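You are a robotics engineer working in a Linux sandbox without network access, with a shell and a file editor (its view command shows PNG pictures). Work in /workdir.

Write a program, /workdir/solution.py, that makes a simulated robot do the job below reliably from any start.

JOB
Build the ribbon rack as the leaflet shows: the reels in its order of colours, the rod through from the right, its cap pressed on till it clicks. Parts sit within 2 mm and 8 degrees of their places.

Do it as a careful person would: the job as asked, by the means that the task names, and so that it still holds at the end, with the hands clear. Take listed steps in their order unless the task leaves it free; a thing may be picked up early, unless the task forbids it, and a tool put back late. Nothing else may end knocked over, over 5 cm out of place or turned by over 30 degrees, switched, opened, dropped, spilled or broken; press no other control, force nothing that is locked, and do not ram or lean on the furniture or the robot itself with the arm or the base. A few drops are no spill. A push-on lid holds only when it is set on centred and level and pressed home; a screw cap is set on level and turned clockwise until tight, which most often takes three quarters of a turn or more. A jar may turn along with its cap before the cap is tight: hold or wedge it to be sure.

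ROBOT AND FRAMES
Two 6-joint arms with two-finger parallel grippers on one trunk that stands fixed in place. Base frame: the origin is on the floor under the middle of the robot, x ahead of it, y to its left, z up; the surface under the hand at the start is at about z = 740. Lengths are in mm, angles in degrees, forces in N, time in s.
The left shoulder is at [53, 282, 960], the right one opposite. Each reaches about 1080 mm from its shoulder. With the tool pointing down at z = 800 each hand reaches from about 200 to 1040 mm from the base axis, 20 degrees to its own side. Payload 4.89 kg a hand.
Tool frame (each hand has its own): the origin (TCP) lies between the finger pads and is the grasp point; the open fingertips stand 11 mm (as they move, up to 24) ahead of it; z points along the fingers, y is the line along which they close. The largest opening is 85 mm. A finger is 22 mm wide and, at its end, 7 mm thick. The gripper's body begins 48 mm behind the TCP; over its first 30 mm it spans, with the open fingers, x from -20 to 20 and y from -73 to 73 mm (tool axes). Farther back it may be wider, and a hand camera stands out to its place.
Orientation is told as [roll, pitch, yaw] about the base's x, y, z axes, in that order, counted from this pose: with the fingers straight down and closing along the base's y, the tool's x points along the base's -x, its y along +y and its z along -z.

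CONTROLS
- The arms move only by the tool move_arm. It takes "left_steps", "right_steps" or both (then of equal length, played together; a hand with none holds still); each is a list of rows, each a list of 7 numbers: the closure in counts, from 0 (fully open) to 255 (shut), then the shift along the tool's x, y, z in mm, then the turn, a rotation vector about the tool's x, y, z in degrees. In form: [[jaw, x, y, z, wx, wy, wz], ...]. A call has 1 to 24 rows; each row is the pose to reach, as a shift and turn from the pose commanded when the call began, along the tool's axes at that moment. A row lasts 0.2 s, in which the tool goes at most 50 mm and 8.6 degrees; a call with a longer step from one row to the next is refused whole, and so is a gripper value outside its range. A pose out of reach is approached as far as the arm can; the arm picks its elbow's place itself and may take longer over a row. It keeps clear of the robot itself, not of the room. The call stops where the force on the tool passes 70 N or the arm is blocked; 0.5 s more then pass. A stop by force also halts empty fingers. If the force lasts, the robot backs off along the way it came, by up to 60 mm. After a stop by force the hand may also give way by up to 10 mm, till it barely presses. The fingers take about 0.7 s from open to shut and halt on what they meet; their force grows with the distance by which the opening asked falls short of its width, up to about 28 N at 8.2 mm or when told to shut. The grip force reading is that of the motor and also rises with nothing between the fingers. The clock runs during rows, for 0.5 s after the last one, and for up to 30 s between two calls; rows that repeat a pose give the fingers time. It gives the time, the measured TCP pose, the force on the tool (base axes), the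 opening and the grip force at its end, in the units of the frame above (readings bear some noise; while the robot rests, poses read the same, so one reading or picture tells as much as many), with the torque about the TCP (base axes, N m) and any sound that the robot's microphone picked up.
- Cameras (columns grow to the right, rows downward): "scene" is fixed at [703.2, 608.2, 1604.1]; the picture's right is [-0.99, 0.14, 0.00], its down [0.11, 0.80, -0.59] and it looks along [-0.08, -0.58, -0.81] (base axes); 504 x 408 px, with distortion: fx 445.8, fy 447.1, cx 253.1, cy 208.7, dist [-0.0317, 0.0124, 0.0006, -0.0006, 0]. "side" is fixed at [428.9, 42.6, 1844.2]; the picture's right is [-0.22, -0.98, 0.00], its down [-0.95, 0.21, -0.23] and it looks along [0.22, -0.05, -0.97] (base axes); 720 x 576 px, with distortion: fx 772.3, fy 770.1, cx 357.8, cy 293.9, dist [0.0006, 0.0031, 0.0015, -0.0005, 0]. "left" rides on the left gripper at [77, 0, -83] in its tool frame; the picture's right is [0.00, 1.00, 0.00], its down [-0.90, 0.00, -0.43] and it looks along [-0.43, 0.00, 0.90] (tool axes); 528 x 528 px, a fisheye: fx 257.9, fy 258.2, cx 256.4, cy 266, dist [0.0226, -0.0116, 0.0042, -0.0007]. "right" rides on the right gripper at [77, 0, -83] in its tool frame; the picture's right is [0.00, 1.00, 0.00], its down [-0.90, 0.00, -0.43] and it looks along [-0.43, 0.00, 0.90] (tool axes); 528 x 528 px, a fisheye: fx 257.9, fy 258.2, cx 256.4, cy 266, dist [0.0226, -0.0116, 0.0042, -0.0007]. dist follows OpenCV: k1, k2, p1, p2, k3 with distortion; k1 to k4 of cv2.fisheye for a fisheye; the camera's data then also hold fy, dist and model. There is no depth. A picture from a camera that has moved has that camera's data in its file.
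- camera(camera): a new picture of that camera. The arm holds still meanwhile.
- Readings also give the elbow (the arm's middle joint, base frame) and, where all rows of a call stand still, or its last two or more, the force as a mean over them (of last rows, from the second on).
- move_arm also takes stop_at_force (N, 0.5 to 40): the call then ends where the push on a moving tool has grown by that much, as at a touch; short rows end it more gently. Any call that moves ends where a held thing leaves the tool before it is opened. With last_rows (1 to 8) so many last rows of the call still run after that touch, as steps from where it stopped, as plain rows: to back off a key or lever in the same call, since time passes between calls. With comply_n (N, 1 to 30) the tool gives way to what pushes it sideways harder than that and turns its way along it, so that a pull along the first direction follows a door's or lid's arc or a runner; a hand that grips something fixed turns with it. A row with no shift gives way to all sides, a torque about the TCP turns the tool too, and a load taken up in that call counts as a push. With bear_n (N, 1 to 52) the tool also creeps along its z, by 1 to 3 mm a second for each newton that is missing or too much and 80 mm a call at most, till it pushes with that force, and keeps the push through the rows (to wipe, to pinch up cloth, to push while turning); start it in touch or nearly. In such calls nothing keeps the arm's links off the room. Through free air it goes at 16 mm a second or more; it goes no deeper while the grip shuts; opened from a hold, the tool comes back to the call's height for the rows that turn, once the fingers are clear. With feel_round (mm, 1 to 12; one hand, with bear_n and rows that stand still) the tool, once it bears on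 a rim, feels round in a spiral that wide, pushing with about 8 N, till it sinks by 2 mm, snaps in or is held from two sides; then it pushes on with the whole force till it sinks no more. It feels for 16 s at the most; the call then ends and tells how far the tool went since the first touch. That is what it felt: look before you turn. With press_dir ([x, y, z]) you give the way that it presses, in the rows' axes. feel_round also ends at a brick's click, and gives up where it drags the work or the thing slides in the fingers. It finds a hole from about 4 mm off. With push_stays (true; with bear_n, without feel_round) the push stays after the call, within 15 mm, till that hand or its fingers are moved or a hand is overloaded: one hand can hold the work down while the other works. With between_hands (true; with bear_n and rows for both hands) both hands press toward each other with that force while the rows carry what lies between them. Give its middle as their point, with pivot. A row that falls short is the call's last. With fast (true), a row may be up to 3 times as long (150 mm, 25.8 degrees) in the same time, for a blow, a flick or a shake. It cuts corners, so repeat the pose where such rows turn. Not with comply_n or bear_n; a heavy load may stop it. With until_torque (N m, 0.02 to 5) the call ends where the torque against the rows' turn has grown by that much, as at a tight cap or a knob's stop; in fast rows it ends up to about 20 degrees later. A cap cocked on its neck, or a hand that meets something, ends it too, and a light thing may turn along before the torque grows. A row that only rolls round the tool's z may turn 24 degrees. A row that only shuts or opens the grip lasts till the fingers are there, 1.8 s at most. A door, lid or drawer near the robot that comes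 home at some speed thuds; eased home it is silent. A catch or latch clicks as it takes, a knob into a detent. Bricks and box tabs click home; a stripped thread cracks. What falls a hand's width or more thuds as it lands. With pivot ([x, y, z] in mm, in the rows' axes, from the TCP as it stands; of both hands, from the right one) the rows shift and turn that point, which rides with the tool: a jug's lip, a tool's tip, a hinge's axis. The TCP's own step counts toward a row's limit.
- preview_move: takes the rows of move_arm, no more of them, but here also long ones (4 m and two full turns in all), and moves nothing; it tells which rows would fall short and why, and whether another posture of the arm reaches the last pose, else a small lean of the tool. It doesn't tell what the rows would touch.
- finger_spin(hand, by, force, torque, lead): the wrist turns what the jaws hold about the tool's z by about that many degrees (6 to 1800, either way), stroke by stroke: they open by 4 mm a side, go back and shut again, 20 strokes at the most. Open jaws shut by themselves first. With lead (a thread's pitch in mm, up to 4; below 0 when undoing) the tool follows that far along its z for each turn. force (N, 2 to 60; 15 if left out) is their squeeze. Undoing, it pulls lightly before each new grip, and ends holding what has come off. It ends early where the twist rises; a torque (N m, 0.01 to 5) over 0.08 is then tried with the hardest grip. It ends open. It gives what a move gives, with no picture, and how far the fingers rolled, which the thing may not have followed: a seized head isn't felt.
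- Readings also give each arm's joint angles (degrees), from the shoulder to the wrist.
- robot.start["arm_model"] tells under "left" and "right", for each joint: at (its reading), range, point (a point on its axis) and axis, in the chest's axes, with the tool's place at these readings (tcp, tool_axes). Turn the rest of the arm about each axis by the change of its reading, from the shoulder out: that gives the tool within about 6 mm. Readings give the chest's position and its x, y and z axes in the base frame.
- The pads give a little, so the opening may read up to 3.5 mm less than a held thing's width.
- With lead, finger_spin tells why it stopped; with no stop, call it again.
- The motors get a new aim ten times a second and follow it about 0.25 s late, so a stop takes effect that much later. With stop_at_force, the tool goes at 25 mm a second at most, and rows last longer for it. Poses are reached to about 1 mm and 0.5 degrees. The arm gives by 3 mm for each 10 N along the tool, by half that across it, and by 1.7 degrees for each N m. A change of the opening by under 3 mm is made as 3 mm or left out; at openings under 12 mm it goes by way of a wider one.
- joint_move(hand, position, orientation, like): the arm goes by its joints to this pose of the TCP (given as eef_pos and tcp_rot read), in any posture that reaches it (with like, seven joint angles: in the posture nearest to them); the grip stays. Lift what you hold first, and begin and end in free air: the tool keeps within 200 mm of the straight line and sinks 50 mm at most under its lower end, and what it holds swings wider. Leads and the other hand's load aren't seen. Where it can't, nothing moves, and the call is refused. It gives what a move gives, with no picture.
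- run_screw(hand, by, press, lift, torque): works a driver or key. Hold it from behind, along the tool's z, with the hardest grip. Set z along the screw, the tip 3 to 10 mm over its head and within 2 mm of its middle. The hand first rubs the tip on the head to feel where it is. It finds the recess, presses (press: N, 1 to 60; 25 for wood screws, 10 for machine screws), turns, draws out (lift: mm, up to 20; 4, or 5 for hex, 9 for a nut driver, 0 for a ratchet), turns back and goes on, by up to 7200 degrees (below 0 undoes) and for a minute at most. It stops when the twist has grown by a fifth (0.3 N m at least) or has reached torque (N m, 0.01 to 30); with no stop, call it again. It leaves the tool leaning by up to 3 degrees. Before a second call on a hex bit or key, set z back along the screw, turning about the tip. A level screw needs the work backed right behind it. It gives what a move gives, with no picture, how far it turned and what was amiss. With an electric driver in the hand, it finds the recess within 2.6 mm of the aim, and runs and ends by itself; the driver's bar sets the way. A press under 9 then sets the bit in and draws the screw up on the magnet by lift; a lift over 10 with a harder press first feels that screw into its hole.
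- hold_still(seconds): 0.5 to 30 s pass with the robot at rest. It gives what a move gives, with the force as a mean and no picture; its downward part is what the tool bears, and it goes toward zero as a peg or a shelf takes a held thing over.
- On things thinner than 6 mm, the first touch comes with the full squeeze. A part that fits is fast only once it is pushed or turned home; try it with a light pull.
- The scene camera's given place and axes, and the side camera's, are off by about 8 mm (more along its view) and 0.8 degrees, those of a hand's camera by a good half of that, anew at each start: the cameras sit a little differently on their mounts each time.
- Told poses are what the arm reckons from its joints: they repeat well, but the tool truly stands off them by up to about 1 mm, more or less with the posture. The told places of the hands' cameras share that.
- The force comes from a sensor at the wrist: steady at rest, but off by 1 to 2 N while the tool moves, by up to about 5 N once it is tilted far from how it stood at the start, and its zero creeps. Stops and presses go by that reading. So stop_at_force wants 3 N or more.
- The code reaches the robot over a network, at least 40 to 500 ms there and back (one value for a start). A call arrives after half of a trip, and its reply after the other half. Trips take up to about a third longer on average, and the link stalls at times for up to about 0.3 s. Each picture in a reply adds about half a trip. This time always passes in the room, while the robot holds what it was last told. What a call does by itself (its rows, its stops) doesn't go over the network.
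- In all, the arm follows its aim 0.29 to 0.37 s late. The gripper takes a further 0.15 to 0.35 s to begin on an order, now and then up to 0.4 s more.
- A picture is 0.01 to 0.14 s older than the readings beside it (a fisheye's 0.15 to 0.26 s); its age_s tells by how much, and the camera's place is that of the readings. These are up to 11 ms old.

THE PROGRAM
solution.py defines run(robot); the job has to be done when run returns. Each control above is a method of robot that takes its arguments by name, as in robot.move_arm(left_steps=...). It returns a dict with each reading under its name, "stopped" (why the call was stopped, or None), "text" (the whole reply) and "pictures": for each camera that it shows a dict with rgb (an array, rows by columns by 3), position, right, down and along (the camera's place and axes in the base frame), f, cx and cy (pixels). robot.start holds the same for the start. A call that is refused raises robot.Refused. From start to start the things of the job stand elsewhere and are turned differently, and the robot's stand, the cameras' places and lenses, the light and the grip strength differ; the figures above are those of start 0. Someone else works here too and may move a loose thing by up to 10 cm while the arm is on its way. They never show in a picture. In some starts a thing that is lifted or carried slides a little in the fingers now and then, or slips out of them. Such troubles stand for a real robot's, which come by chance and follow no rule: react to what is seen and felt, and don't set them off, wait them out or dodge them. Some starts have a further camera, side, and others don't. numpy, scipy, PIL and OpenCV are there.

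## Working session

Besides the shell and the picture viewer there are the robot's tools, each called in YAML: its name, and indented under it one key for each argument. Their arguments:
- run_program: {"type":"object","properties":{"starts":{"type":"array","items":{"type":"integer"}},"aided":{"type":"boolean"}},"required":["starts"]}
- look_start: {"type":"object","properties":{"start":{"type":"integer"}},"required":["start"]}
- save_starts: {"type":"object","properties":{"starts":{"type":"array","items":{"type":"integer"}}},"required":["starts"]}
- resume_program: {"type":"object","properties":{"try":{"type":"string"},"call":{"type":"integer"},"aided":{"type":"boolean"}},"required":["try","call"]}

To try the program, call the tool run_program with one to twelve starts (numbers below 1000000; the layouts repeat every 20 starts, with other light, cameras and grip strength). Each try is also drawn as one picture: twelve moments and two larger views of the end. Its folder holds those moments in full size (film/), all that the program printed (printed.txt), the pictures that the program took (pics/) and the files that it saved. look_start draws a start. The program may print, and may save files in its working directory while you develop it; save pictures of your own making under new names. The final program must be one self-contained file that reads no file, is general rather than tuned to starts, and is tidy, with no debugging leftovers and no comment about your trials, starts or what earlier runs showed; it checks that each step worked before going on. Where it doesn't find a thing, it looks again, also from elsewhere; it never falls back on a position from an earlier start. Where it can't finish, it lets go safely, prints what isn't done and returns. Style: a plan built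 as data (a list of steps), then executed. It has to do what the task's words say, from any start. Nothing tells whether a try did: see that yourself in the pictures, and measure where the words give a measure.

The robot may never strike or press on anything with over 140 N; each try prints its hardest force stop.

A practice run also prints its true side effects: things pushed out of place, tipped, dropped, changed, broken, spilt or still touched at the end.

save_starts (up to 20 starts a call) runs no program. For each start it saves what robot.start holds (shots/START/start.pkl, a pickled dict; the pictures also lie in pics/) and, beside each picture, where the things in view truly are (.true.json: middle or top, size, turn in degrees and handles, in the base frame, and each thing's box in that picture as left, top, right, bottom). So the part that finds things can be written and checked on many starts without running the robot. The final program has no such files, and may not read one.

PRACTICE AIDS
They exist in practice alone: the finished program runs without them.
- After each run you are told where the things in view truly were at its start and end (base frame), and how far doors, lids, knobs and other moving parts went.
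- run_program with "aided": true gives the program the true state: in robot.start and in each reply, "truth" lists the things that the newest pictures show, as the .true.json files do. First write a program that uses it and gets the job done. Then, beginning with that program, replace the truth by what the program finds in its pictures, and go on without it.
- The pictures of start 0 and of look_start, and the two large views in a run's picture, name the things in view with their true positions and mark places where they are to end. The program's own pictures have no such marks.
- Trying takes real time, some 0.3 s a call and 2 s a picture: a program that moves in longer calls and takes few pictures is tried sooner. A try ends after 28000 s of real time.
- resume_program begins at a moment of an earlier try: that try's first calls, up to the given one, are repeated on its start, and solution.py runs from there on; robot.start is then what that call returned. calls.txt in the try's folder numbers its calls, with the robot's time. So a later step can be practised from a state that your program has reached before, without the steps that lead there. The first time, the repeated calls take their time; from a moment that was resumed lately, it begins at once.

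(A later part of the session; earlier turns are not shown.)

```bash
cd /workdir; cat src/30_vision.py
```

```text
# --------------------------------------------------------------------------
# Vision: fisheye views, fitting shapes to their edges, searching for parts
# --------------------------------------------------------------------------
CAMERA = pose((77, 0, -83)) @ turn(Y, -25.45) @ turn(Z, 90)
GAMMA = 2.2
SURE, LIKELY = 1.15, 0.9            # merits of a fit


def sample(image, pixels, how=cv2.INTER_LINEAR):
    """The image's values at an array of pixel positions; 0 outside."""
    flat = pixels.reshape(-1, 2).astype(np.float32)
    padded = np.pad(flat, ((0, -len(flat) % 512 + 512), (0, 0))).reshape(-1, 512, 2)
    values = cv2.remap(image, padded, None, how)
    return values.reshape(-1, *image.shape[2:])[:len(flat)].reshape(pixels.shape[:-1] + image.shape[2:])


def hue_of(tones):
    """Hue and depth of colours."""
    warm, green = tones[..., 0] - WHITE, 1.15 * tones[..., 1]
    return np.degrees(np.arctan2(green, warm)), np.hypot(warm, green)


def nearest_edges(image, pixels, normals, span):
    """Offset and strength of the best edge along each normal."""
    steps = np.arange(-span - 1, span + 1.01, 0.5)
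    along = normals[:, ::-1] * (1, -1)
    line = pixels[:, None] + steps[:, None] * normals[:, None]
    lines = line + np.array([-1, 0, 1])[:, None, None, None] * along[:, None]
    profile = sample(image, lines, cv2.INTER_CUBIC).mean(0)
    seen = 255 * np.maximum(profile, 0) ** (1 / GAMMA)
    slope, strength = (norm(p[:, 2:] - p[:, :-2], axis=2) for p in (profile, seen))
    peaks = (slope[:, 1:-1] >= slope[:, :-2]) & (slope[:, 1:-1] >= slope[:, 2:])
    merit = strength[:, 1:-1] * peaks * np.exp(-(steps[2:-2] / span) ** 2)
    rows, best = np.arange(len(pixels)), merit.argmax(1) + 1
    before, top, after = (slope[rows, best + k] for k in (-1, 0, 1))
    offset = steps[best + 1] + (before - after) / (4 * (before - 2 * top + after) - 1e-9)
    contrast = strength[rows, best] * 150 / (seen[rows, best + 1].mean(1) + 50)
    return np.clip(offset, -span, span), contrast * (merit.max(1) > 0)


class View:
    """One picture of a hand's camera."""

    def __init__(self, hand, picture):
        self.hand, self.rgb = hand, np.asarray(picture["rgb"])
        axes = np.array([picture["right"], picture["down"], picture["along"]], float).T
        self.told = pose(hand.reading("eef_pos"), Rotation.from_matrix(axes).as_matrix() @ CAMERA[:3, :3].T)
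        self.focal = np.array([picture["f"], picture["fy"]])
        self.centre = np.array([picture["cx"], picture["cy"]])
        self.lens = np.asarray(picture["dist"], float)
        self.opening = round(hand.width)
        self.linear = cv2.GaussianBlur((self.rgb / np.float32(255)) ** GAMMA, (0, 0), 0.6)
        self.fields = {}

    @property
    def tool(self):
        return shifted(self.told, self.hand.offset)

    @property
    def frame(self):
        return self.tool @ CAMERA @ self.hand.mount

    @property
    def eye(self):
        return self.frame[:3, 3]

    def project(self, points, frame=None):
        local = place(inverse(self.frame if frame is None else frame), points)
        radius = np.hypot(local[..., 0], local[..., 1]) + 1e-9
        angle = np.arctan2(radius, local[..., 2])
        bent = angle * np.polyval(np.r_[self.lens[::-1], 1], np.minimum(angle, 1.5) ** 2)
        return local[..., :2] * (bent / radius)[..., None] * self.focal + self.centre

    def cover(self, shape, at, grown=0):
        """A mask of the pixels that a shape takes up."""
        mask = np.zeros(self.rgb.shape[:2], np.uint8)
        share = np.linspace(0, 1, 5)[:, None, None]
        for hull in shape.hulls:
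            ends = np.roll(hull, 1, 0), np.roll(hull, len(hull) // 2, 0)
            points = np.vstack([hull + share * (end - hull) for end in ends]).reshape(-1, 3)
            pixels = self.project(place(at, points)).round().astype(np.int32)
            if norm(pixels - self.centre, axis=1).min() < 300:
                cv2.fillConvexPoly(mask, cv2.convexHull(pixels), 1)
        return cv2.dilate(mask, np.ones((2 * grown + 1,) * 2, np.uint8)) > 0

    def open(self):
        """1 where the picture shows the room rather than the fingers or the lens's rim."""
        rows, columns = np.indices(self.rgb.shape[:2])
        inside = np.hypot(columns - self.centre[0], rows - self.centre[1]) < 255
        inside[:6] = inside[-6:] = inside[:, :6] = inside[:, -6:] = False
        fingers = self.cover(gripper_shape(self.opening, False), self.tool, 5)
        return (inside & ~fingers).astype(np.float32)

    def tones(self):
        """Log colour of each pixel against the table's."""
        red, green, blue = np.log(255 * self.linear ** (1 / GAMMA) + 4).transpose(2, 0, 1)
        tones = np.dstack([red - blue, green - (red + blue) / 2, (red + green + blue) / 3])
        seen = tones[::3, ::3][self.open[::3, ::3] > 0]
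        seen = seen[(np.abs(seen[:, 1]) < 0.1) & (seen[:, 2] > 3.7)]
        bluish = seen[seen[:, 0] <= min(np.percentile(seen[:, 0], 8) + 0.2, -0.06)]
        return tones - (np.median(bluish, 0) if len(bluish) > 200 else np.float32([-WHITE, 0, 5]))

    def tints(self):
        """The picture without its light and shade, so that highlights leave no edges."""
        return self.linear - self.linear.mean(2, keepdims=True) + np.float32(0.15)

    def likeness(self, paint):
        """0 to 1 for each pixel: how well it suits the paint."""
        if paint in RIBBONS:
            hue, depth = hue_of(self.tones)
            return np.clip(np.minimum(2 - np.abs(wrap(hue - RIBBONS[paint])) / 10, 10 * depth - 0.5), 0, 1)
        low, high = np.float32(PAINTS[paint]).T
        inside = np.minimum(self.tones - low, high - self.tones) / np.float32([0.1, 0.05, 0.2])
        return np.clip(0.5 + inside.min(2), 0, 1)

    def edge_field(self, blur):
        """Strength times doubled direction of the picture's edges."""
        if blur not in self.fields:
            picture = 40 * np.log(255 * self.linear ** (1 / GAMMA) + 25)
            gx, gy = (cv2.Sobel(picture, cv2.CV_32F, *order) / 8 for order in ((1, 0), (0, 1)))
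            doubled = np.dstack([(gx * gx - gy * gy).sum(2), 2 * (gx * gy).sum(2)])
            doubled *= (self.open / (np.hypot(doubled[..., 0], doubled[..., 1]) + 2.5))[..., None]
            self.fields[blur] = cv2.GaussianBlur(doubled, (0, 0), blur) * np.float32(0.75 + blur / 4)
        return self.fields[blur]

    def shown(self, shape, at, others):
        """Indices of a shape's edge samples that nothing hides here."""
        index = shape.outline(place(inverse(at), self.eye))
        pixels = self.project(place(at, shape.points[index]))
        index = index[(norm(pixels - self.centre, axis=1) < 245) & (pixels.min(1) > 8)]
        fingers = gripper_shape(self.opening, False), self.tool, 1.5
        for other, where, grown in [fingers] + [(*entry, 0.2) for entry in others]:
            back = inverse(where)
            points = place(back @ at, shape.points[index])
            index = index[~other.hides(points, place(back, self.eye), grown)]
        return index

    def edges_at(self, pixels, normals, span, shiny):
        """Offset and strength of the edges near some pixels; polished metal goes by tint where it can."""
        offset, contrast = nearest_edges(self.linear, pixels, normals, span)
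        if shiny.any():
            tinted = nearest_edges(self.tints, pixels, normals, span)
            offset, contrast = np.where(shiny & (tinted[1] > 5), tinted, (offset, contrast))
        return offset, contrast


@dataclass
class Guess:
    """A shape's pose, with its leeway in mm and degrees along the given axes."""
    shape: Shape
    pose: np.ndarray
    leeway: np.ndarray
    axes: np.ndarray = field(default_factory=lambda: np.eye(3))
    pivot: np.ndarray = None
    quality: float = 0.0
    support: int = 0
    merit: float = 0.0

    def __post_init__(self):
        if self.pivot is None:
            self.pivot = place(self.pose, self.shape.middle)

    @property
    def likely(self):
        return self.merit > LIKELY or (self.quality > 0.52 and self.support > 60)


def fit(views, guesses, others=(), spans=(5, 3, 2, 1.5)):
    """Moves the guesses till their edges lie on the pictures' edges."""
    first_view = 6 * len(guesses)
    leeway = [g.leeway for g in guesses] + [np.full(3 * len(views), 0.3 if len(views) > 1 else 1e-3)]
    prior = np.concatenate(leeway) ** -2.0
    total = np.zeros(len(prior))
    for span in spans:
        blocks = []
        for (v, view), (k, guess) in itertools.product(enumerate(views), enumerate(guesses)):
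            hiders = list(others) + [(g.shape, g.pose) for g in guesses if g is not guess]
            index = view.shown(guess.shape, guess.pose, hiders)
            if not len(index):
                continue
            own = slice(first_view + 3 * v, first_view + 3 * v + 3)
            frame = shifted(view.frame, total[own])
            points = place(guess.pose, guess.shape.points[index])
            pixels = view.project(points, frame)
            slopes = np.stack([view.project(points + 0.01 * e, frame) - pixels for e in np.eye(3)], 2) * 100
            along = np.einsum("nij,nj->ni", slopes, guess.shape.tangents[index] @ guess.pose[:3, :3].T)
            normals = unit(along[:, ::-1] * (1, -1))
            offset, contrast = view.edges_at(pixels, normals, span, guess.shape.shiny[index])
            pull = np.einsum("ni,nij->nj", normals, slopes)
            rows = np.zeros((len(index), len(prior)))
            rows[:, 6 * k:6 * k + 3] = pull @ guess.axes
            rows[:, 6 * k + 3:6 * k + 6] = np.radians(np.cross(points - guess.pivot, pull)) @ guess.axes
            rows[:, own] = -pull
            trust = np.clip((contrast - 3) / 12, 0, 1) * np.clip(norm(along, axis=1), 0, 1)
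            blocks.append((rows, offset, trust, contrast, np.full(len(index), k)))
        if not blocks:
            return
        rows, offset, trust, contrast, owner = (np.concatenate(column) for column in zip(*blocks))
        step = np.zeros(len(prior))
        for scale in np.geomspace(span / 2, span / 5, 6):
            weight = trust / (1 + ((offset - rows @ step) / scale) ** 2) ** 2 / 0.5 ** 2
            system = rows.T @ (rows * weight[:, None]) + np.diag(prior)
            step = np.linalg.solve(system, rows.T @ (weight * offset) - prior * total)
        total += step
        matched = (np.abs(offset - rows @ step) < 0.7) & (contrast > 5)
        for k, guess in enumerate(guesses):
            shift, spin = step[6 * k:6 * k + 6].reshape(2, 3) @ guess.axes.T
            guess.pose = pose(guess.pivot + shift, rotation(spin)) @ shifted(guess.pose, -guess.pivot)
            guess.pivot = guess.pivot + shift
            guess.support = int(matched[owner == k].sum())
            guess.quality = guess.support / max(np.sum(owner == k), 20)


class TableMap:
    """Pictures laid flat on a level plane: rows along x, columns along y."""
    CELL, ORIGIN, SIZE = 2.0, np.array([100.0, -860.0]), (560, 860)

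    @classmethod
    def of(cls, views, images, height):
        cells = np.indices(cls.SIZE).transpose(1, 2, 0) * cls.CELL + cls.ORIGIN
        points = np.dstack([cells, np.full(cls.SIZE, TABLE + height)])
        total, weights = 0, 1e-3
        for view, image in zip(views, images):
            pixels = view.project(points)
            weight = sample(view.open, pixels) * (300 / norm(points - view.eye, axis=2)) ** 6
            total, weights = total + weight * sample(image, pixels), weights + weight
        return (total / weights).astype(np.float32)

    @classmethod
    def area(cls, x0, x1, y0, y1):
        mask = np.zeros(cls.SIZE, bool)
        (r0, c0), (r1, c1) = np.maximum((np.array([[x0, y0], [x1, y1]]) - cls.ORIGIN) / cls.CELL, 0).astype(int)
        mask[r0:r1, c0:c1] = True
        return mask

    @classmethod
    def cells(cls, points):
        """Column and row under each point."""
        return ((points[..., :2] - cls.ORIGIN) / cls.CELL)[..., ::-1].round()

    @classmethod
    def widened(cls, values, mm):
        size = 2 * int(mm / cls.CELL) + 1
        return cv2.dilate(values, cv2.getStructuringElement(cv2.MORPH_ELLIPSE, (size, size)))

    @classmethod
    def mean(cls, values, length, width):
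        size = int(width / cls.CELL) | 1, int(length / cls.CELL) | 1
        return cv2.boxFilter(values, -1, size, borderType=cv2.BORDER_CONSTANT)

    @classmethod
    def peaks(cls, values, count, apart, least=-np.inf):
        values, found = values.copy(), []
        while len(found) < count and values.max() > least:
            row, column = np.unravel_index(values.argmax(), values.shape)
            found.append(np.array([row, column]) * cls.CELL + cls.ORIGIN)
            cv2.circle(values, (int(column), int(row)), int(apart / cls.CELL), -1e9, -1)
        return found


class Search:
    """Looks for one thing in some views, where the known things don't explain them."""

    def __init__(self, thing, views, known):
        self.kind, self.views = thing.kind, views
        self.others = [(t.shape, t.pose) for t in known]
        self.chance = np.random.default_rng(1)
        self.evidence, self.novel = [], []
        for view in views:
            taken = np.zeros(view.open.shape, bool)
            lines = np.ones(view.open.shape, np.float32)
            for other in known:
                taken |= view.cover(other.shape, other.pose, 2)
                index = other.shape.outline(place(inverse(other.pose), view.eye))
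                for pixel in view.project(place(other.pose, other.shape.points[index])):
                    cv2.circle(lines, tuple(int(round(c)) for c in pixel), 3, 0.35, -1)
            foreign = 1 - view.likeness("table")
            painted = view.likeness(thing.paint) if thing.paint else foreign
            suits = np.where(taken, 0.5 * painted - 0.3, 1.4 * foreign + 0.6 * painted - 1) * view.open
            self.evidence.append(cv2.GaussianBlur(suits, (0, 0), 1.5))
            self.novel.append(lines[..., None])
        stride = len(self.kind.shape.points) // 700 + 1
        self.some = self.chance.permutation(len(self.kind.shape.points))[::stride]

    def spots(self, area, count):
        """The likeliest places within an area of the table map."""
        filling = self.kind.filling
        size = np.sort(np.ptp(filling, axis=0))
        height = min(place(rest, filling)[:, 2].mean() for rest in self.kind.rests)
        votes = TableMap.of(self.views, [np.maximum(e, 0) for e in self.evidence], height)
        votes = TableMap.mean(votes * area, size[1], size[1])
        return TableMap.peaks(votes, count, max(size[1], 30), 0.06)

    def score(self, poses, blur, chosen):
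        shape, some = self.kind.shape, self.some
        axes, origins = poses[:, :3, :3], poses[:, :3, 3]
        total, seen = np.zeros(len(poses)), np.zeros(len(poses))
        for v in chosen:
            view = self.views[v]
            pixels = view.project(self.kind.filling @ axes.transpose(0, 2, 1) + origins[:, None])
            seen += sample(view.open, pixels).mean(1)
            total += 0.5 * sample(self.evidence[v], pixels).mean(1)
            eyes = np.einsum("nij,ni->nj", axes, view.eye - origins)
            f1, f2 = (eyes @ n[some].T - np.sum(n[some] * shape.points[some], 1) for n in (shape.n1, shape.n2))
            owner, index = np.nonzero(np.where(shape.sharp[some], np.maximum(f1, f2) > 15, f1 * f2 < 0))
            points = np.einsum("nij,nj->ni", axes[owner], shape.points[some[index]]) + origins[owner]
            pixels = view.project(points)
            ahead = points + np.einsum("nij,nj->ni", axes[owner], shape.tangents[some[index]])
            dx, dy = unit(view.project(ahead) - pixels).T
            edges = sample(view.edge_field(blur) * self.novel[v], pixels)
            agreement = edges[:, 0] * (dy * dy - dx * dx) - edges[:, 1] * 2 * dx * dy
            total += np.bincount(owner, agreement, len(poses)) / (np.bincount(owner, None, len(poses)) + 5)
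        return total / np.maximum(seen, 0.8 * len(chosen))

    def hue_error(self, at, paint):
        """By how many degrees the thing's deepest colours differ from a ribbon's."""
        views = [self.views[v] for v in self.best_views(at[:3, 3], 3)]
        tones = [v.tones[cv2.erode(np.uint8(v.cover(self.kind.shape, at)), np.ones((3, 3))) * v.open > 0] for v in views]
        tones = np.vstack(tones + [np.zeros((1, 3))])
        depth = hue_of(tones)[1]
        return abs(wrap(hue_of(np.median(tones[depth >= np.percentile(depth, 70)], 0))[0] - RIBBONS[paint]))

    def jitter(self, poses, mm, degrees, leeway, axes=np.eye(3)):
        """Poses shifted and turned at random, along those axes that have leeway."""
        shift, spin = (self.chance.normal(0, size, (len(poses), 3)) * (free > 2) @ axes.T
                       for size, free in ((mm, leeway[:3]), (degrees, leeway[3:])))
        centre = self.kind.filling.mean(0)
        out = poses.copy()
        out[:, :3, :3] = Rotation.from_rotvec(spin, degrees=True).as_matrix() @ poses[:, :3, :3]
        out[:, :3, 3] += shift + (poses[:, :3, :3] - out[:, :3, :3]) @ centre
        return out

    def best_views(self, point, count):
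        ring = point + np.c_[arc(30, step=45), np.zeros(8)]
        merit = [sample(v.open, v.project(ring)).mean() ** 2 / norm(v.eye - point) for v in self.views]
        return [v for v in np.argsort(merit)[::-1][:count] if merit[v] >= 0.5 * max(merit)]

    def at(self, spot, rests):
        """The best fit near a spot: in one of the rests, or in any pose if there are none."""
        centre = self.kind.filling.mean(0)
        spread = np.ptp(self.kind.filling, axis=0).max() / 7 + 2
        chosen = self.best_views(np.r_[spot, TABLE + 20], 3)
        if rests:
            seeds = [on_table(*spot, yaw) @ shifted(rest, -place(rest, centre) * (1, 1, 0))
                     for rest in rests for yaw in range(0, 360, 3)]
            return self.climb(self.jitter(np.array(seeds * 6), spread, 2, RESTING), chosen, spread, 8, 20, RESTING)
        seeds = np.tile(pose(np.r_[spot, TABLE + 40] - centre), (5000, 1, 1))
        return self.climb(self.jitter(seeds, np.array([spread, spread, 22]), 300, LOOSE), chosen, spread, 20, 20, LOOSE)

    def near(self, at, mm, degrees, leeway, axes=np.eye(3)):
        """The best fit close to a pose."""
        seeds = self.jitter(np.tile(at, (500, 1, 1)), mm, min(degrees, 200 / self.kind.shape.radius), leeway, axes)
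        guess = self.climb(seeds, range(len(self.views)), mm / 2, 4, 4, leeway, axes, at)
        guess.pose = rolled_like(guess.pose, at) if self.kind.round else guess.pose
        return guess

    def below(self, at):
        """The best fit of a thing that has dropped from a pose without tumbling."""
        height = place(at, self.kind.shape.corners)[:, 2].min() - TABLE
        seeds = np.array([shifted(at, (up - height) * Z) for up in self.chance.uniform(0, 45, 1500)])
        chosen = self.best_views(np.r_[at[:2, 3], TABLE + 20], 3)
        return self.climb(self.jitter(seeds, np.array([10, 10, 0]), 8, LOOSE), chosen, 6, 8, 8, LOOSE)

    def climb(self, seeds, chosen, spread, count, apart, leeway, axes=np.eye(3), expected=None):
        """Improves the best few of some poses by trial, then by fitting."""
        shape = self.kind.shape
        scores = np.concatenate([self.score(part, 3, chosen) for part in np.array_split(seeds, len(seeds) // 500)])
        climbers, marks = [], shape.middle + np.array([[0, 0, 0], [40, 0, 0], [0, 0, 40 * (not self.kind.round)]])
        for seed in seeds[np.argsort(-scores)]:
            if all(norm(place(seed, marks) - place(c, marks), axis=1).max() > apart for c in climbers):
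                climbers.append(seed)
            if len(climbers) == count:
                break
        climbers = np.array(climbers)
        for mm in np.geomspace(spread, 0.5, int(np.log(2 * spread) * np.sum(leeway > 2) / 1.5) + 2):
            trials = self.jitter(np.repeat(climbers, 30, 0), mm, np.degrees(mm / shape.radius), leeway, axes)
            trials[::30] = climbers
            scores = self.score(trials, 3 if mm > 2 else 1, chosen).reshape(-1, 30)
            climbers = trials.reshape(-1, 30, 4, 4)[np.arange(len(climbers)), scores.argmax(1)]
        starts = [*climbers[np.argsort(-scores.max(1))[:3]]] + ([] if expected is None else [expected])
        guesses = [Guess(shape, start, leeway, axes) for start in starts]
        for guess in guesses:
            fit([self.views[v] for v in chosen], [guess], self.others, (4, 3, 2, 1.5))
            guess.merit = self.score(guess.pose[None], 1, chosen)[0] + guess.quality
        return max(guesses, key=lambda g: g.merit - (0 if expected is None else gap(g.pose, expected)[0] / 60))


def calibrate(hands, views, base, known):
    """Fits the cameras' mountings and the hands' offsets to views of the base; gives the base's pose."""
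    corners = BASE.shape.corners[::5]
    found = [Search(base, [view], known).near(base.pose, 5, 1, LOOSE) for view in views]
    sightings = [(view, view.project(place(guess.pose, corners)))
                 for view, guess in zip(views, found) if guess.quality > 0.55]
    leeway = np.r_[20, 20, 5, np.tile([5, 5, 5, 0.5, 0.5, 0.5, 0.6, 0.6, 0.6], len(hands))]

    def adopt(values):
        for hand, own in zip(hands, values[3:].reshape(-1, 9)):
            hand.mount, hand.offset = nudged(pose(), own[:6]), own[6:]
        return on_table(*(base.pose[:2, 3] + values[:2]), heading(base.pose) + values[2])

    def misfit(values):
        points = place(adopt(values), corners)
        errors = [(view.project(points) - pixels).ravel() / np.sqrt(len(corners) / 8) for view, pixels in sightings]
        return np.concatenate(errors + [0.4 * values / leeway])

    result = least_squares(misfit, np.zeros(len(leeway)), loss="soft_l1", f_scale=0.4)
    return adopt(result.x)


def find_table(views):
    """Middle of the table top, and middle of the leaflet's foot."""
    blue = TableMap.of(views, [2 * v.likeness("table") - 1 for v in views], 0)
    paper = TableMap.of(views, [2 * v.likeness("paper") - 1 for v in views], 0)
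    middle, = TableMap.peaks(TableMap.mean(blue, 800, 1200), 1, 0)
    strip = TableMap.mean(paper - blue, 20, 420)
    rise = np.roll(strip, -5, 0) - np.roll(strip, 5, 0)
    foot, = TableMap.peaks(rise * TableMap.area(middle[0], middle[0] + 330, middle[1] - 300, middle[1] + 300), 1, 0)
    return middle, foot
```

```bash
cd /workdir; cat src/40_arm.py src/50_bench.py
```

```text
# --------------------------------------------------------------------------
# Arms
# --------------------------------------------------------------------------
DOWN = np.diag([-1.0, 1.0, -1.0])
MIRROR = np.diag([1.0, -1.0, 1.0, 1.0])
FOOT = np.array([60.0, -420.0, 960.0])          # of the right arm; the left one is its mirror image
UPPER_ARM, FOREARM, WRIST_SIDE, WRIST_LINK, HAND_LENGTH = 425.0, 392.0, 134.0, 100.0, 242.0
LINK_RADIUS = 62.0
BOWL = np.array([-Z] + [(*(r * p), -np.sqrt(1 - r * r)) for r in (0.6, 0.95) for p in arc(1, step=45)])
SHUT = 255


class Link:
    """The robot's controls and its newest readings."""

    def __init__(self, robot):
        self.robot, self.readings = robot, dict(robot.start)
        self.clicked = False

    def call(self, control, **arguments):
        try:
            reply = getattr(self.robot, control)(**arguments)
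        except self.robot.Refused as refusal:
            raise Setback(f"the robot refused a call: {refusal}") from None
        self.readings.update(reply)
        self.clicked |= bool(re.search("heard.*(click|snap)", reply["text"]))
        return reply


@dataclass
class Posture:
    roll: float                     # the last joint's angle
    strain: float                   # grows toward the limits of reach; 1 at the limit
    joints: np.ndarray              # points along the forearm and the wrist


def wrist_axes(at, z):
    """For the right arm: the wrist's middle, the arm's sideways axis and the wrist link's direction."""
    wrist = at - HAND_LENGTH * z
    x, y, _ = wrist - FOOT
    swing = np.arctan2(y, x) - np.arcsin(min(1.0, WRIST_SIDE / np.hypot(x, y)))
    side = np.array([-np.sin(swing), np.cos(swing), 0])
    return wrist, side, unit(np.cross(z, side))


def spaced(start, goals, mm):
    """The way through some poses in steps that suit a row."""
    path = []
    for goal in goals:
        distance, angle = gap(start, goal)
        count = int(max(distance / mm, angle / 6.8, 0.001) + 0.9999)
        path += [between(start, goal, (i + 1) / count) for i in range(count)]
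        start = goal
    return path


class Hand:
    def __init__(self, link, side):
        self.link, self.side = link, side
        self.mount, self.offset = pose(), np.zeros(3)
        self.jaw = 0
        self.load = None            # the thing in the fingers
        self.held = None            # its pose in the tool's frame
        self.backing = False        # it stands behind the rod's knob

    def reading(self, name):
        return self.link.readings[f"{self.side}_{name}"]

    @property
    def tool(self):
        axes = Rotation.from_euler("xyz", self.reading("tcp_rot"), degrees=True).as_matrix() @ DOWN
        return pose(self.reading("eef_pos") + self.offset, axes)

    @property
    def width(self):
        return self.reading("width")

    @property
    def busy(self):
        return self.backing or self.load is not None

    @property
    def shape(self):
        return gripper_shape(round(85 * (1 - self.jaw / SHUT) if self.load is None else self.width))

    def sided(self, tool):
        """Turns a pose of the right hand into this hand's, and back."""
        return MIRROR @ tool @ MIRROR if self.side == "left" else tool

    def posture(self, tool):
        tool = self.sided(tool)
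        x, z = tool[:3, 0], tool[:3, 2]
        wrist, side, link = wrist_axes(tool[:3, 3], z)
        end = wrist - WRIST_LINK * link - WRIST_SIDE * side
        span = min(norm(end - FOOT), UPPER_ARM + FOREARM)
        along = (UPPER_ARM ** 2 - FOREARM ** 2 + span ** 2) / (2 * span)
        toward = unit(end - FOOT)
        elbow = FOOT + along * toward + np.sqrt(max(UPPER_ARM ** 2 - along ** 2, 0)) * np.cross(toward, side)
        roll = np.degrees(np.arctan2(np.cross(x, link) @ z, -link @ x))
        strain = max(abs(roll) / 168, (norm(end - FOOT) - 400) / 400, 250 / span, abs(z @ side) / 0.96,
                     260 / norm((wrist - FOOT)[:2]))
        joints = np.array([wrist + 50 * z, wrist, wrist - WRIST_LINK * link, end, (2 * end + elbow) / 3])
        return Posture(roll, strain, joints * self.sided(pose((1, 1, 1)))[:3, 3])

    def sweep(self, start, goal):
        """Poses on the straight way between two, turning as the wrist can."""
        first, last = self.posture(start).roll, self.posture(goal).roll
        start, goal = self.sided(start), self.sided(goal)
        distance, angle = gap(start, goal)
        path = []
        for share in np.linspace(0, 1, int(max(distance / 14, abs(last - first) / 2.1, angle / 2.1)) + 2):
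            at, z = (start[:3, k] + share * (goal[:3, k] - start[:3, k]) for k in (3, 2))
            z = unit(z)
            x = rotation(z * (first + share * (last - first))) @ -wrist_axes(at, z)[2]
            path.append(self.sided(pose(at, np.array([x, np.cross(z, x), z]).T)))

    def rows(self, path):
        """As many of the path's first poses as one call takes."""
        back = inverse(self.tool)
        steps = itertools.takewhile(lambda step: gap(step, pose())[1] < 120, (back @ p for p in path[:24]))
        return [[self.jaw, *map(float, step[:3, 3]), *map(float, rotation_vector(step))] for step in steps]

    def move(self, *goals, mm=45, guard=None):
        """Goes straight through some poses. Tells whether a touch or a jam ended that early."""
        path = [*goals, goals[-1], goals[-1]]
        options = {"stop_at_force": guard} if guard else {}
        for _ in range(20):
            path = spaced(self.tool, path, mm)
            rows = self.rows(path)
            stopped = self.link.call("move_arm", **{f"{self.side}_steps": rows}, **options)["stopped"]
            if self.load:
                self.load.pose = self.tool @ self.held
            self.check_load()
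            path = path[len(rows):]
            if stopped or len(path) < 2:
                return bool(stopped)
        return True

    def check_load(self):
        thing = self.load
        if thing and self.width < thing.kind.width - 4.5:
            self.load = thing.leeway = None
            raise Setback(f"the {thing.name} has left the {self.side} hand")

    def set_jaw(self, opening):
        self.jaw = int(np.clip(SHUT * (1 - opening / 85), 0, SHUT))

    def fingers(self, opening):
        self.set_jaw(opening)
        self.link.call("move_arm", **{f"{self.side}_steps": [[self.jaw, 0, 0, 0, 0, 0, 0]] * 2})

    def look(self):
        view = View(self, self.link.call("camera", camera=self.side)["pictures"][self.side])
        self.check_load()
        return view


# --------------------------------------------------------------------------
# The bench: what stands where, and how the hands get about and look at it
# --------------------------------------------------------------------------
PARKED = pose((420, -520, 1020), DOWN)
HEADROOM = 12.0
SHOWN = 0.55                        # share of a seated part's edges that have to match


class Bench:
    def __init__(self, robot):
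        link = Link(robot)
        self.left, self.right = self.hands = Hand(link, "left"), Hand(link, "right")
        things = [Thing("leaflet", ROOM), Thing("base", BASE, "wood"), Thing("holder", HOLDER),
                  Thing("stand", STAND), Thing("rod", ROD, "dark"), Thing("cap", CAP, "dark"),
                  Thing("ruler", RULER, "brass")]
        things += [Thing(f"{side} cheek", CHEEK, "dark") for side in ("left", "right")]
        things += [Thing(f"divider {n}", DIVIDER, "pale") for n in range(1, 7)]
        things += [Thing(f"{colour} reel", REEL, colour) for colour in RIBBONS]
        self.things = {thing.name: thing for thing in things}
        self.base, self.room = self.things["base"], self.things["leaflet"]
        self.table = None           # x and y ranges of the table top
        self.done = set()           # titles of the steps that are done

    def known(self, *without):
        placed = (t for t in self.things.values() if t.pose is not None and t not in without)
        return [t for t in placed if t.leeway is not None or t is self.base]

    def riders(self, thing):
        """The parts that go with a thing: for the base, those that sit in it."""
        return [t for t in self.things.values() if t.seat is not None and thing is self.base]

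    def searcher(self, thing, views):
        whole, riders = thing, self.riders(thing)
        if riders:
            shape = Shape().add(thing.shape, pose())
            for part in riders:
                shape.add(part.shape, part.seat)
            whole = Thing("rack", Kind(shape.done(), thing.kind.rests), thing.paint)
        return Search(whole, views, self.known(thing, *riders))

    def other(self, hand):
        return self.right if hand is self.left else self.left

    def note(self, thing, at, leeway=RESTING):
        """Records where a thing is; what sits in the base goes with the base."""
        thing.pose, thing.leeway = at, leeway
        for part in self.riders(thing):
            part.pose = at @ part.seat

    def lose(self, thing):
        thing.leeway = thing.seat = None
        self.done.discard(thing.name)

    # ---- room to move ----

    def skyline(self, *without):
        """How high things stand on the table map, each made wider by the headroom."""
        heights = np.zeros(TableMap.SIZE, np.float32)
        hulls = [place(t.pose, hull) for t in self.known(*without) for hull in t.shape.hulls]
        for hull in sorted(hulls, key=lambda h: h[:, 2].max()):
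            if hull[:, 2].max() < TABLE + 300:
                outline = cv2.convexHull(TableMap.cells(hull).astype(np.int32))
                cv2.fillConvexPoly(heights, outline, float(hull[:, 2].max() - TABLE))
        return TableMap.widened(heights, HEADROOM)

    def arm_room(self, hand, tool, skyline):
        """Clearance of the arm behind a tool pose; below 0 where it does not reach."""
        posture = hand.posture(tool)
        if posture.strain > 1:
            return -1.0
        under = posture.joints[:, None] + LINK_RADIUS * BOWL
        over = under[..., 2] - TABLE - sample(skyline, TableMap.cells(under), cv2.INTER_NEAREST)
        beside = ROOM.shape.distance(place(inverse(self.room.pose), posture.joints)) - LINK_RADIUS
        return min(over.min(), beside.min()) - 8

    def clearance(self, shape, poses, *without):
        """Least distance of a shape at some poses from the known things, up to 12 mm."""
        margins = {thing: 8 * (thing is self.room) for thing in self.known(*without)}
        return min([12] + [clearance(shape, poses, t.shape, t.pose, 12 + m) - m for t, m in margins.items()])

    def travel(self, hand, goal):
        """Goes to a pose, as high over the table as the things on the way demand."""
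        if not self.other(hand).busy:
            self.park(self.other(hand))
        self.cross(hand, goal)

    def park(self, hand):
        if gap(hand.tool, hand.sided(PARKED))[0] > 20:
            self.cross(hand, hand.sided(PARKED))

    def cross(self, hand, goal):
        skyline = self.skyline(hand.load)
        points = hand.shape.points[::2]
        if hand.load:
            points = np.vstack([points, place(hand.held, hand.load.shape.points)])
        for _ in range(3):
            path = hand.sweep(hand.tool, goal)
            needs = []
            for tool in path:
                arm = hand.posture(tool).joints[:, None] + LINK_RADIUS * BOWL
                body = np.vstack([place(tool, points), arm.reshape(-1, 3)])
                ground = TABLE + sample(skyline, TableMap.cells(body), cv2.INTER_NEAREST)
                needs.append(max(0, (ground + HEADROOM - body[:, 2]).max()))
            needs = maximum_filter1d(needs, 7)
            lifts = np.minimum(np.maximum.accumulate(needs), np.maximum.accumulate(needs[::-1])[::-1])
            way = [shifted(tool, lift * Z) for tool, lift in zip(path, lifts)]
            hand.move(*way[:-1:3], way[-1], goal, mm=45)
            distance, angle = gap(hand.tool, goal)
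            if distance < 3 and angle < 1.5:
                return
        raise Setback(f"the {hand.side} hand did not get where it was sent")

    # ---- looking ----

    def viewpoint(self, hand, target, distance, yaw, slant):
        """The free pose nearest to one whose camera looks at a point along yaw, slanted from straight down."""
        skyline, options = self.skyline(), []
        for turned, leaned, farther in itertools.product(range(-180, 180, 15), (0, 12, -12, 25, 40), (0, 50)):
            tool = turn(Z, yaw + turned) @ turn(Y, 25 - slant - leaned) @ pose(axes=DOWN)
            tool = shifted(tool, target - place(tool @ CAMERA, (0, -0.1 * distance, distance + farther)))
            options.append((abs(turned) + 2 * abs(leaned) + farther, tool))
        shape, other = gripper_shape(85), self.other(hand)
        bulky = [(ROOM.shape, self.room.pose)] + [(other.shape, other.tool)] * other.busy
        for _, tool in sorted(options, key=lambda option: option[0]):
            points = place(tool, shape.points)
            over = points[:, 2] - TABLE - sample(skyline, TableMap.cells(points), cv2.INTER_NEAREST)
            if (over.min() > 15 and self.arm_room(hand, tool, skyline) > 10
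                    and all(clearance(shape, [tool], *obstacle, 30) >= 30 for obstacle in bulky)):
                return tool
        raise Setback(f"the {hand.side} hand finds no place to look from")

    def look_at(self, hand, target, distance, yaw, slant):
        hand.set_jaw(85)
        self.travel(hand, self.viewpoint(hand, np.asarray(target, float), distance, yaw, slant))
        return hand.look()

    def overview(self, height=975):
        """Pictures of the whole table."""
        views = []
        for hand, ys in ((self.right, (-180, -460)), (self.left, (100, 380))):
            hand.set_jaw(85)
            for x, y in ((500, ys[0]), (760, ys[0]), (760, ys[1]), (500, ys[1])):
                tool = pose((x, y, height), DOWN)
                if self.room.leeway is None:
                    hand.move(tool)
                else:
                    self.travel(hand, tool)
                views.append(hand.look())
            hand.move(hand.sided(PARKED))
        return views

    def refined(self, thing, views, at, leeway):
        """A fit of a thing from a pose that is close to the true one."""
        guess = Guess(thing.shape, at, leeway, self.base.pose[:3, :3])
        fit(views, [guess], [(t.shape, t.pose) for t in self.known(thing)], (3, 2, 1.5))
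        return guess

    def sight(self, thing, views, mm=4, degrees=3):
        """Updates a thing's pose from some views; it counts as lost if they do not show it."""
        guess = self.searcher(thing, views).near(thing.pose, mm, degrees, thing.leeway)
        if not guess.likely:
            self.lose(thing)
            raise Setback(f"the {thing.name} is not where it was")
        self.note(thing, guess.pose, thing.leeway)
        if thing is self.base:
            level = on_table(*guess.pose[:2, 3], heading(guess.pose))
            self.note(thing, self.refined(thing, views, level, SETTLED).pose)

    def in_rack(self, thing, views):
        """The best fit of a part at its place in the rack."""
        starts = (self.base.pose @ shifted(thing.home, x * X) for x in thing.kind.track)
        guess = max((self.refined(thing, views, at, SEATED) for at in starts), key=lambda guess: guess.quality)
        guess.merit, guess.leeway = guess.quality + 0.5, LOOSE
        return guess

    def shows_in_rack(self, thing, views):
        """Tells whether the views show a part at its place in the rack, and if so notes it there."""
        guess = self.in_rack(thing, views)
        if guess.quality > SHOWN:
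            self.note(thing, guess.pose, LOOSE)
        return guess.quality > SHOWN

    def shows_held(self, hand, views):
        """Tells whether the views show the hand's load, and if so notes how it lies in the fingers."""
        thing = hand.load
        leeway = CLAMPED if thing.kind is ROD else PINCHED
        guess = self.searcher(thing, views).near(thing.pose, 4, 6, leeway, hand.tool[:3, :3])
        if guess.likely:
            thing.pose, hand.held = guess.pose, inverse(hand.tool) @ guess.pose
        return guess.likely

    def measure(self, hand, views):
        """Finds the held part and the base in the same pictures."""
        if not self.shows_held(hand, views):
            raise Setback(f"the {hand.load.name} does not show in the fingers")
        self.sight(self.base, views, 2, 1)

    def search(self, thing, views, rests, around=None):
        """Fits of a thing at the likeliest spots, the best first."""
        area = TableMap.area(*self.table)
        if around is not None:
            area &= TableMap.area(*np.repeat(around[:2], 2) + (-150, 150, -150, 150))
        search = self.searcher(thing, views)
        spots = search.spots(area, 16 if thing.paint is None else 5 if rests else 3)
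        guesses = [search.at(spot, rests) for spot in spots + ([] if around is None else [around[:2]])]
        if around is not None and rests and thing is not self.base:
            guesses += [search.near(thing.pose, 4, 4, LOOSE), search.below(thing.pose)]
        for guess in guesses:
            guess.merit -= self.doubt(thing, guess, search)
        if thing.home is not None:
            guesses.append(self.in_rack(thing, views))
        return sorted(guesses, key=lambda guess: -guess.merit)

    def doubt(self, thing, guess, search):
        """What speaks against a fit: a wrong hue, or a place that the table or another thing takes up."""
        sunk = TABLE - place(guess.pose, thing.shape.corners)[:, 2].min()
        holders = [self.base, self.things["holder"]] if thing.kind in (CHEEK, DIVIDER, RULER) else []
        others = self.known(thing, self.room, *self.riders(thing), *holders)
        overlap = -min([0] + [clearance(thing.kind.bulk, [guess.pose], t.kind.bulk, t.pose) for t in others])
        hue = search.hue_error(guess.pose, thing.paint) if thing.paint in RIBBONS else 0
        return max(0, sunk - 2) / 4 + max(0, overlap - 3) / 4 + max(0, hue - 16) / 15

    def find(self, thing):
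        """Looks for a lost thing: where it was last seen, then from elsewhere, then all over the table."""
        views, around = [], None if thing.pose is None else place(thing.pose, thing.kind.filling.mean(0))
        for look in range(3 if around is None else 0, 4):
            if look < 3:
                hand = self.left if around[1] > 0 else self.right
                yaw = (0, 90, -90)[look] * (-1 if hand is self.left else 1)
                views.append(self.look_at(hand, (*around[:2], TABLE + 20), 240, yaw, 15 if look else 5))
            else:
                views, around = views + self.overview(950), None
            for rests in (thing.kind.rests, None) if look and thing is not self.base else (thing.kind.rests,):
                for guess in self.search(thing, views, rests, around)[:1]:
                    if guess.merit > (SURE + 0.3 if look == 0 else SURE):
                        return self.note(thing, guess.pose, guess.leeway)
        raise Setback(f"the {thing.name} is nowhere to be seen")
```

```bash
cd /workdir; cat src/60_grips.py src/70_handling.py
```

```text
# --------------------------------------------------------------------------
# Choosing a grip that suits both where a part lies and where it is to go
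# --------------------------------------------------------------------------
STEEPEST = 66.0                     # greatest tilt of the tool
LOOK_FROM = 50.0                    # height over a grip from which the part is looked at


@dataclass
class Grip:
    hand: Hand
    tool: np.ndarray                # the tool's pose in the part's frame
    start: np.ndarray               # the part's pose now, rolled to suit if it is round
    goal: np.ndarray                # the part's pose where it is to go
    short: float                    # how far short of the goal the fingers have to let go
    cost: float


def tilt(tools):
    return np.degrees(np.arccos(np.clip(-tools[..., 2, 2], -1, 1)))


def open_for(kind):
    return min(85, int(kind.width) + 18)


def let_go(kind):
    return int(kind.width) + 6


def holds_of(kind):
    """Tool poses in the part's frame, and how far down its list of holds each one is."""
    tools, ranks = [], []
    middle, angles = AXIS_Y if kind is BASE else 0, np.arange(0, 360, 3.75)
    for (rank, (x, z, bite)), angle, flip in itertools.product(enumerate(kind.holds), angles, kind.flips):
        tools.append(pose((x, middle, z)) @ turn(Y, angle) @ turn(Z, flip) @ pose((0, 0, bite - fingertip(kind.width))))
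        ranks.append(rank)
    return np.array(tools), np.array(ranks)


def pad_contact(kind, tool):
    """Length of the patch over which the pads bear on the part."""
    x0, x1, z0, z1 = kind.face
    x, z = np.meshgrid(np.arange(x0, x1 + 0.1, 0.5), np.arange(z0, z1 + 0.1, 0.5))
    local = place(inverse(tool), np.c_[x.ravel(), 0 * x.ravel(), z.ravel()])
    tip = fingertip(kind.width)
    under = local[(np.abs(local[:, 0]) < 10.5) & (local[:, 2] < tip - 0.5) & (local[:, 2] > tip - 36)]
    return norm(np.ptp(under, axis=0)) if len(under) else 0.0


def tightness(room, least):
    return np.inf if room < least else 0.04 * max(0, 7 - room) ** 2


def choose_grip(bench, thing, goals, way, hands=None):
    """The cheapest grip that brings a thing to one of some poses from the given direction, or None."""
    kind, skyline = thing.kind, bench.skyline(thing)
    holds, ranks = holds_of(kind)
    starts = np.array([thing.pose @ turn(X, roll) for roll in range(0, 360 if kind.round else 1, 15)])
    goals = np.array(goals)
    picking, placing = (tilt(poses[:, None] @ holds) for poses in (starts, goals))
    costs = ((picking[:, None] / 30) ** 2 + (placing[None] / 30) ** 2 + 0.4 * ranks
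             + np.where((picking[:, None] > STEEPEST) | (placing[None] > STEEPEST), np.inf, 0))
    shut = gripper_shape(int(kind.width))

    @functools.lru_cache(maxsize=None)
    def raised(s, h):
        """The hold, lifted clear of the table."""
        tool = starts[s] @ holds[h]
        lift = max(0, TABLE + 1.2 - place(tool, shut.corners)[:, 2].min())
        if kind.round and picking[s, h] > 45 and abs(thing.pose[2, 0]) > 0.9:
            lift = max(lift, 0.2 * np.ptp(kind.face[:2]))
        return tuple(np.round(starts[s][2, :3] * lift, 1))

    @functools.lru_cache(maxsize=None)
    def contact_cost(h, lift):
        hold = shifted(holds[h], lift)
        length = pad_contact(kind, hold)
        fouled = min(clearance(gripper_shape(o), [hold], kind.shape, pose()) for o in (let_go(kind), open_for(kind)))
        return np.inf if length < 5 or fouled < 0.8 else (8 / length) ** 2

    @functools.lru_cache(maxsize=None)
    def pick_cost(s, h):
        tool = starts[s] @ shifted(holds[h], raised(s, h))
        if any(gap(tool, old)[0] < 6 and gap(tool, old)[1] < 12 for old in thing.spurned):
            return np.inf
        column = [shifted(tool, up * Z) for up in (0, 12, 28, LOOK_FROM)]
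        return tightness(bench.clearance(gripper_shape(open_for(kind)), column, thing), 1.0)

    @functools.lru_cache(maxsize=None)
    def place_cost(g, h, lift):
        tool = goals[g] @ shifted(holds[h], lift)

        def room_to_let_go(short):
            at = shifted(tool, short * unit(way))
            room = bench.clearance(gripper_shape(let_go(kind)), [at], thing)
            fits = place(at, shut.corners)[:, 2].min() > TABLE + 0.5 and room > (1.5 if kind.short < 20 else 5)
            return room * fits

        if not room_to_let_go(kind.short):
            return np.inf, 0
        short = next(short for short in np.linspace(0, kind.short, 12) if room_to_let_go(short))
        rest = [shifted(tool, share * way) for share in (0.3, 0.6, 1) if share * norm(way) > short]
        room = min(room_to_let_go(short), bench.clearance(shut, rest, thing))
        return tightness(room, 0.8) + 1.5 * short / kind.short, short

    @functools.lru_cache(maxsize=None)
    def arm_cost(hand, at_goal, index, h, lift):
        tool = (goals if at_goal else starts)[index] @ shifted(holds[h], lift)
        ends = tool, shifted(tool, way if at_goal else LOOK_FROM * Z)
        if min(bench.arm_room(hand, end, skyline) for end in ends) < 0:
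            return np.inf
        return max(hand.posture(end).strain for end in ends) ** 6 + max(0, hand.sided(tool)[1, 3]) / 200

    best = Grip(None, None, None, None, 0, 40.0)
    for s, g, h in zip(*np.unravel_index(np.argsort(costs, axis=None), costs.shape)):
        if costs[s, g, h] >= best.cost:
            break
        lift = raised(s, h)
        for hand in hands or bench.hands:
            cost = costs[s, g, h] + contact_cost(h, lift)
            for extra in (lambda: arm_cost(hand, True, g, h, lift), lambda: place_cost(g, h, lift)[0],
                          lambda: arm_cost(hand, False, s, h, lift), lambda: pick_cost(s, h)):
                cost += extra() if cost < best.cost else 0
            if cost < best.cost:
                hold = shifted(holds[h], lift)
                cost += abs(hand.posture(starts[s] @ hold).roll - hand.posture(goals[g] @ hold).roll) / 300
            if cost < best.cost:
                best = Grip(hand, hold, starts[s], goals[g], place_cost(g, h, lift)[1], cost)
    return best if best.hand else None


# --------------------------------------------------------------------------
# Taking parts up, setting them down and letting them into their seats
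# --------------------------------------------------------------------------
GUARD = 6.0                         # N at which a careful move stops
NUDGES = 0.6 * np.array([(0, 0), (0, 0), (1, 0), (-1, 0), (0, 1), (0, -1), (1, 1), (-1, -1), (1, -1), (-1, 1)])


def close_by(A, B, mm, degrees):
    distance, angle = gap(A, B)
    return distance < mm and angle < degrees


def off_the_table(tool, kind):
    lowest = place(tool, gripper_shape(int(kind.width)).corners)[:, 2].min()
    return shifted(tool, max(0, TABLE + 1.2 - lowest) * Z)


def squared(held, hold):
    """A part's pose in the tool's frame, once the closing pads have centred it and set it square."""
    spin = rotation_vector(held[:3, :3] @ hold[:3, :3])[1]
    return pose(place(held, hold[:3, 3]) * (1, 0, 1)) @ turn(Y, spin) @ inverse(hold)


def take(bench, thing, goals, way, hands=None):
    """Picks a thing up with a grip that suits one of the goals. Gives the grip, or None if there is none."""
    kind = thing.kind
    for _ in range(4):
        grip = choose_grip(bench, thing, goals, way, hands)
        if grip is None:
            return None
        hand, thing.pose = grip.hand, grip.start
        hand.set_jaw(open_for(kind))
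        thing.spurned.append(grip.start @ grip.tool)
        bench.travel(hand, shifted(grip.start @ grip.tool, LOOK_FROM * Z))
        thing.spurned.pop()
        bench.sight(thing, [hand.look()])
        if not close_by(thing.pose, grip.start, 4, 5):
            continue
        tool = off_the_table(thing.pose @ grip.tool, kind)
        touched = hand.move(shifted(tool, 0.8 * LOOK_FROM * Z), tool, mm=5, guard=GUARD)
        bench.sight(thing, [hand.look()])
        tool = off_the_table(thing.pose @ grip.tool, kind)
        if not close_by(hand.tool, tool, 1.5, 3) and close_by(hand.tool, tool, 5, 6):
            touched = hand.move(tool, mm=2.5, guard=GUARD)
        if close_by(hand.tool, tool, 2.5, 4):
            hand.fingers(0)
            if -4 < hand.width - kind.width < 2.5:
                hand.load, hand.held = thing, squared(inverse(hand.tool) @ thing.pose, grip.tool)
                thing.seat, thing.spurned = None, []
                return grip
            hand.fingers(open_for(kind))
            touched = True
        if touched:
            thing.spurned.append(tool)
        hand.move(shifted(hand.tool, LOOK_FROM * Z))
    raise Setback(f"the {thing.name} could not be gripped")


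def release(bench, hand, leeway):
    """Lets go, lifts the hand clear and looks where the part has stayed."""
    thing, hand.load = hand.load, None
    thing.leeway = leeway
    hand.fingers(let_go(thing.kind))
    hand.move(shifted(hand.tool, 12 * Z), shifted(hand.tool, 60 * Z), mm=20)
    return hand.look()


def free_spots(bench, thing, wish, margin=45):
    """Places within both hands' reach with room for a thing and a hand round it, the nearest first."""
    free = np.uint8((bench.skyline(thing) == 0) & TableMap.area(*bench.table))
    room = cv2.distanceTransform(free, cv2.DIST_L2, 5) * TableMap.CELL
    spots = np.array(list(itertools.product(range(420, 760, 20), range(-260, 261, 20))), float)
    lack = np.maximum(0, thing.shape.radius + margin - sample(room, TableMap.cells(spots)))
    return spots[np.argsort(norm(spots - wish[:2], axis=1) + 12 * lack)]


def resting_poses(kind, spot, rests):
    yaws = range(0, 360, 30) if kind.shape.radius < 60 else (90, -90)
    return [on_table(*spot, yaw) @ shifted(rest, -place(rest, kind.shape.middle) * (1, 1, 0))
            for rest in rests for yaw in yaws]


def set_down(bench, hand, goal):
    """Puts what the hand holds on the table."""
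    thing = hand.load
    bench.travel(hand, shifted(goal @ inverse(hand.held), 18 * Z))
    if thing is not bench.base:
        bench.shows_held(hand, [hand.look()])
    tool = off_the_table(goal @ inverse(hand.held), thing.kind)
    hand.move(shifted(tool, 8 * Z), tool, mm=3, guard=GUARD)
    thing.pose = goal
    bench.sight(thing, [release(bench, hand, RESTING)])


def table_rests(kind):
    return kind.rests[1:] if kind is ROD else kind.rests


def put_away(bench, hand):
    """Puts what the hand holds on a free place: in a stable way if the grip allows one, else as it hangs."""
    thing, skyline = hand.load, bench.skyline(hand.load)
    spots = free_spots(bench, thing, thing.middle)
    for spot in spots[:40:4]:
        goals = resting_poses(thing.kind, spot, table_rests(thing.kind))
        if thing.kind.round:
            goals = [goal @ turn(X, roll) for goal in goals for roll in range(0, 360, 30)]
        for goal in sorted(goals, key=lambda goal: gap(goal, thing.pose)[1] + 3 * tilt(goal @ inverse(hand.held))):
            tool = goal @ inverse(hand.held)
            if (tilt(tool) < STEEPEST and off_the_table(tool, thing.kind)[2, 3] - tool[2, 3] < 12
                    and bench.arm_room(hand, tool, skyline) > 0 and bench.clearance(hand.shape, [tool], thing) > 5):
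                return set_down(bench, hand, goal)
    lowest = place(thing.pose, thing.shape.corners)[:, 2].min()
    set_down(bench, hand, shifted(thing.pose, (*(spots[0] - thing.middle[:2]), TABLE - lowest)))


def move_aside(bench, thing):
    """Lays a thing where it is easier to get at."""
    for spot in free_spots(bench, thing, np.array([540, 40]))[:12:4]:
        grip = take(bench, thing, resting_poses(thing.kind, spot, table_rests(thing.kind)), 18 * Z)
        if grip:
            return set_down(bench, grip.hand, grip.goal)
    thing.leeway, thing.spurned = None, []
    raise Setback(f"no hand can get at the {thing.name}")


def seat_error(bench, thing):
    """Shift along the rack's axes, and angle, by which a part is off its place."""
    now, home, kind = inverse(bench.base.pose) @ thing.pose, thing.home, thing.kind
    ways = [now, now @ HALF_TURN] if kind.reversible else [now]
    angle = min(gap(rolled_like(way, home) if kind.round else way, home)[1] for way in ways)
    return place(now, kind.shape.middle) - place(home, kind.shape.middle), angle


def sits(bench, thing, play=(0, 0, 0)):
    shift, angle = seat_error(bench, thing)
    return norm(np.maximum(np.abs(shift) - play - thing.kind.play * X, 0)) < 1.8 and angle < 7


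def fetch(bench, thing, hands=None):
    """Takes a thing so that it can go to its seat; the grip's goal is given in the rack's frame."""
    kind = thing.kind
    for _ in range(3):
        rack = bench.base.pose
        goals = [rack @ thing.home @ turn(X, lean) @ way for lean in kind.leans
                 for way in ([pose(), HALF_TURN] if kind.reversible else [pose()])]
        grip = take(bench, thing, goals, rack[:3, :3] @ kind.approach, hands)
        if grip:
            grip.goal = inverse(rack) @ grip.goal
            return grip
        move_aside(bench, thing)
    raise Setback(f"no grip brings the {thing.name} to its seat")


def tool_at(bench, grip, shift):
    """The tool's pose with the held part shifted off its seat along the rack's axes."""
    return bench.base.pose @ shifted(grip.goal, shift) @ inverse(grip.hand.held)


def line_up(bench, grip, shift, pictures=None):
    """Measures part and base and corrects the hand, till the part stands at a shift from its seat."""
    for _ in range(4):
        bench.measure(grip.hand, pictures() if pictures else [grip.hand.look()])
        tool = tool_at(bench, grip, shift)
        settled = close_by(grip.hand.tool, tool, 2, 1.2)
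        if close_by(grip.hand.tool, tool, 12, 15):
            grip.hand.move(tool, mm=20)
        else:
            bench.travel(grip.hand, tool)
        if settled:
            return
    raise Setback(f"the {grip.hand.load.name} does not keep still in the fingers")


def let_in(bench, grip):
    """Lowers the held part into its seat; after a touch on the way it lifts and lines up anew."""
    hand, thing = grip.hand, grip.hand.load
    above = np.array(thing.kind.approach, float)
    bench.travel(hand, tool_at(bench, grip, above))
    for nudge in NUDGES:
        line_up(bench, grip, above + (*nudge, 0))
        depths = np.r_[above[2]:14:-5, 14:grip.short:-2.5, grip.short]
        hand.move(*(tool_at(bench, grip, (*nudge, depth)) for depth in depths[1:]), mm=5.1, guard=GUARD)
        left = seat_error(bench, thing)[0][2]
        if left < thing.kind.short + 1:
            return
        hand.move(shifted(hand.tool, (above[2] - left) * Z), mm=15)
    raise Setback(f"the {thing.name} does not go into its seat")
```

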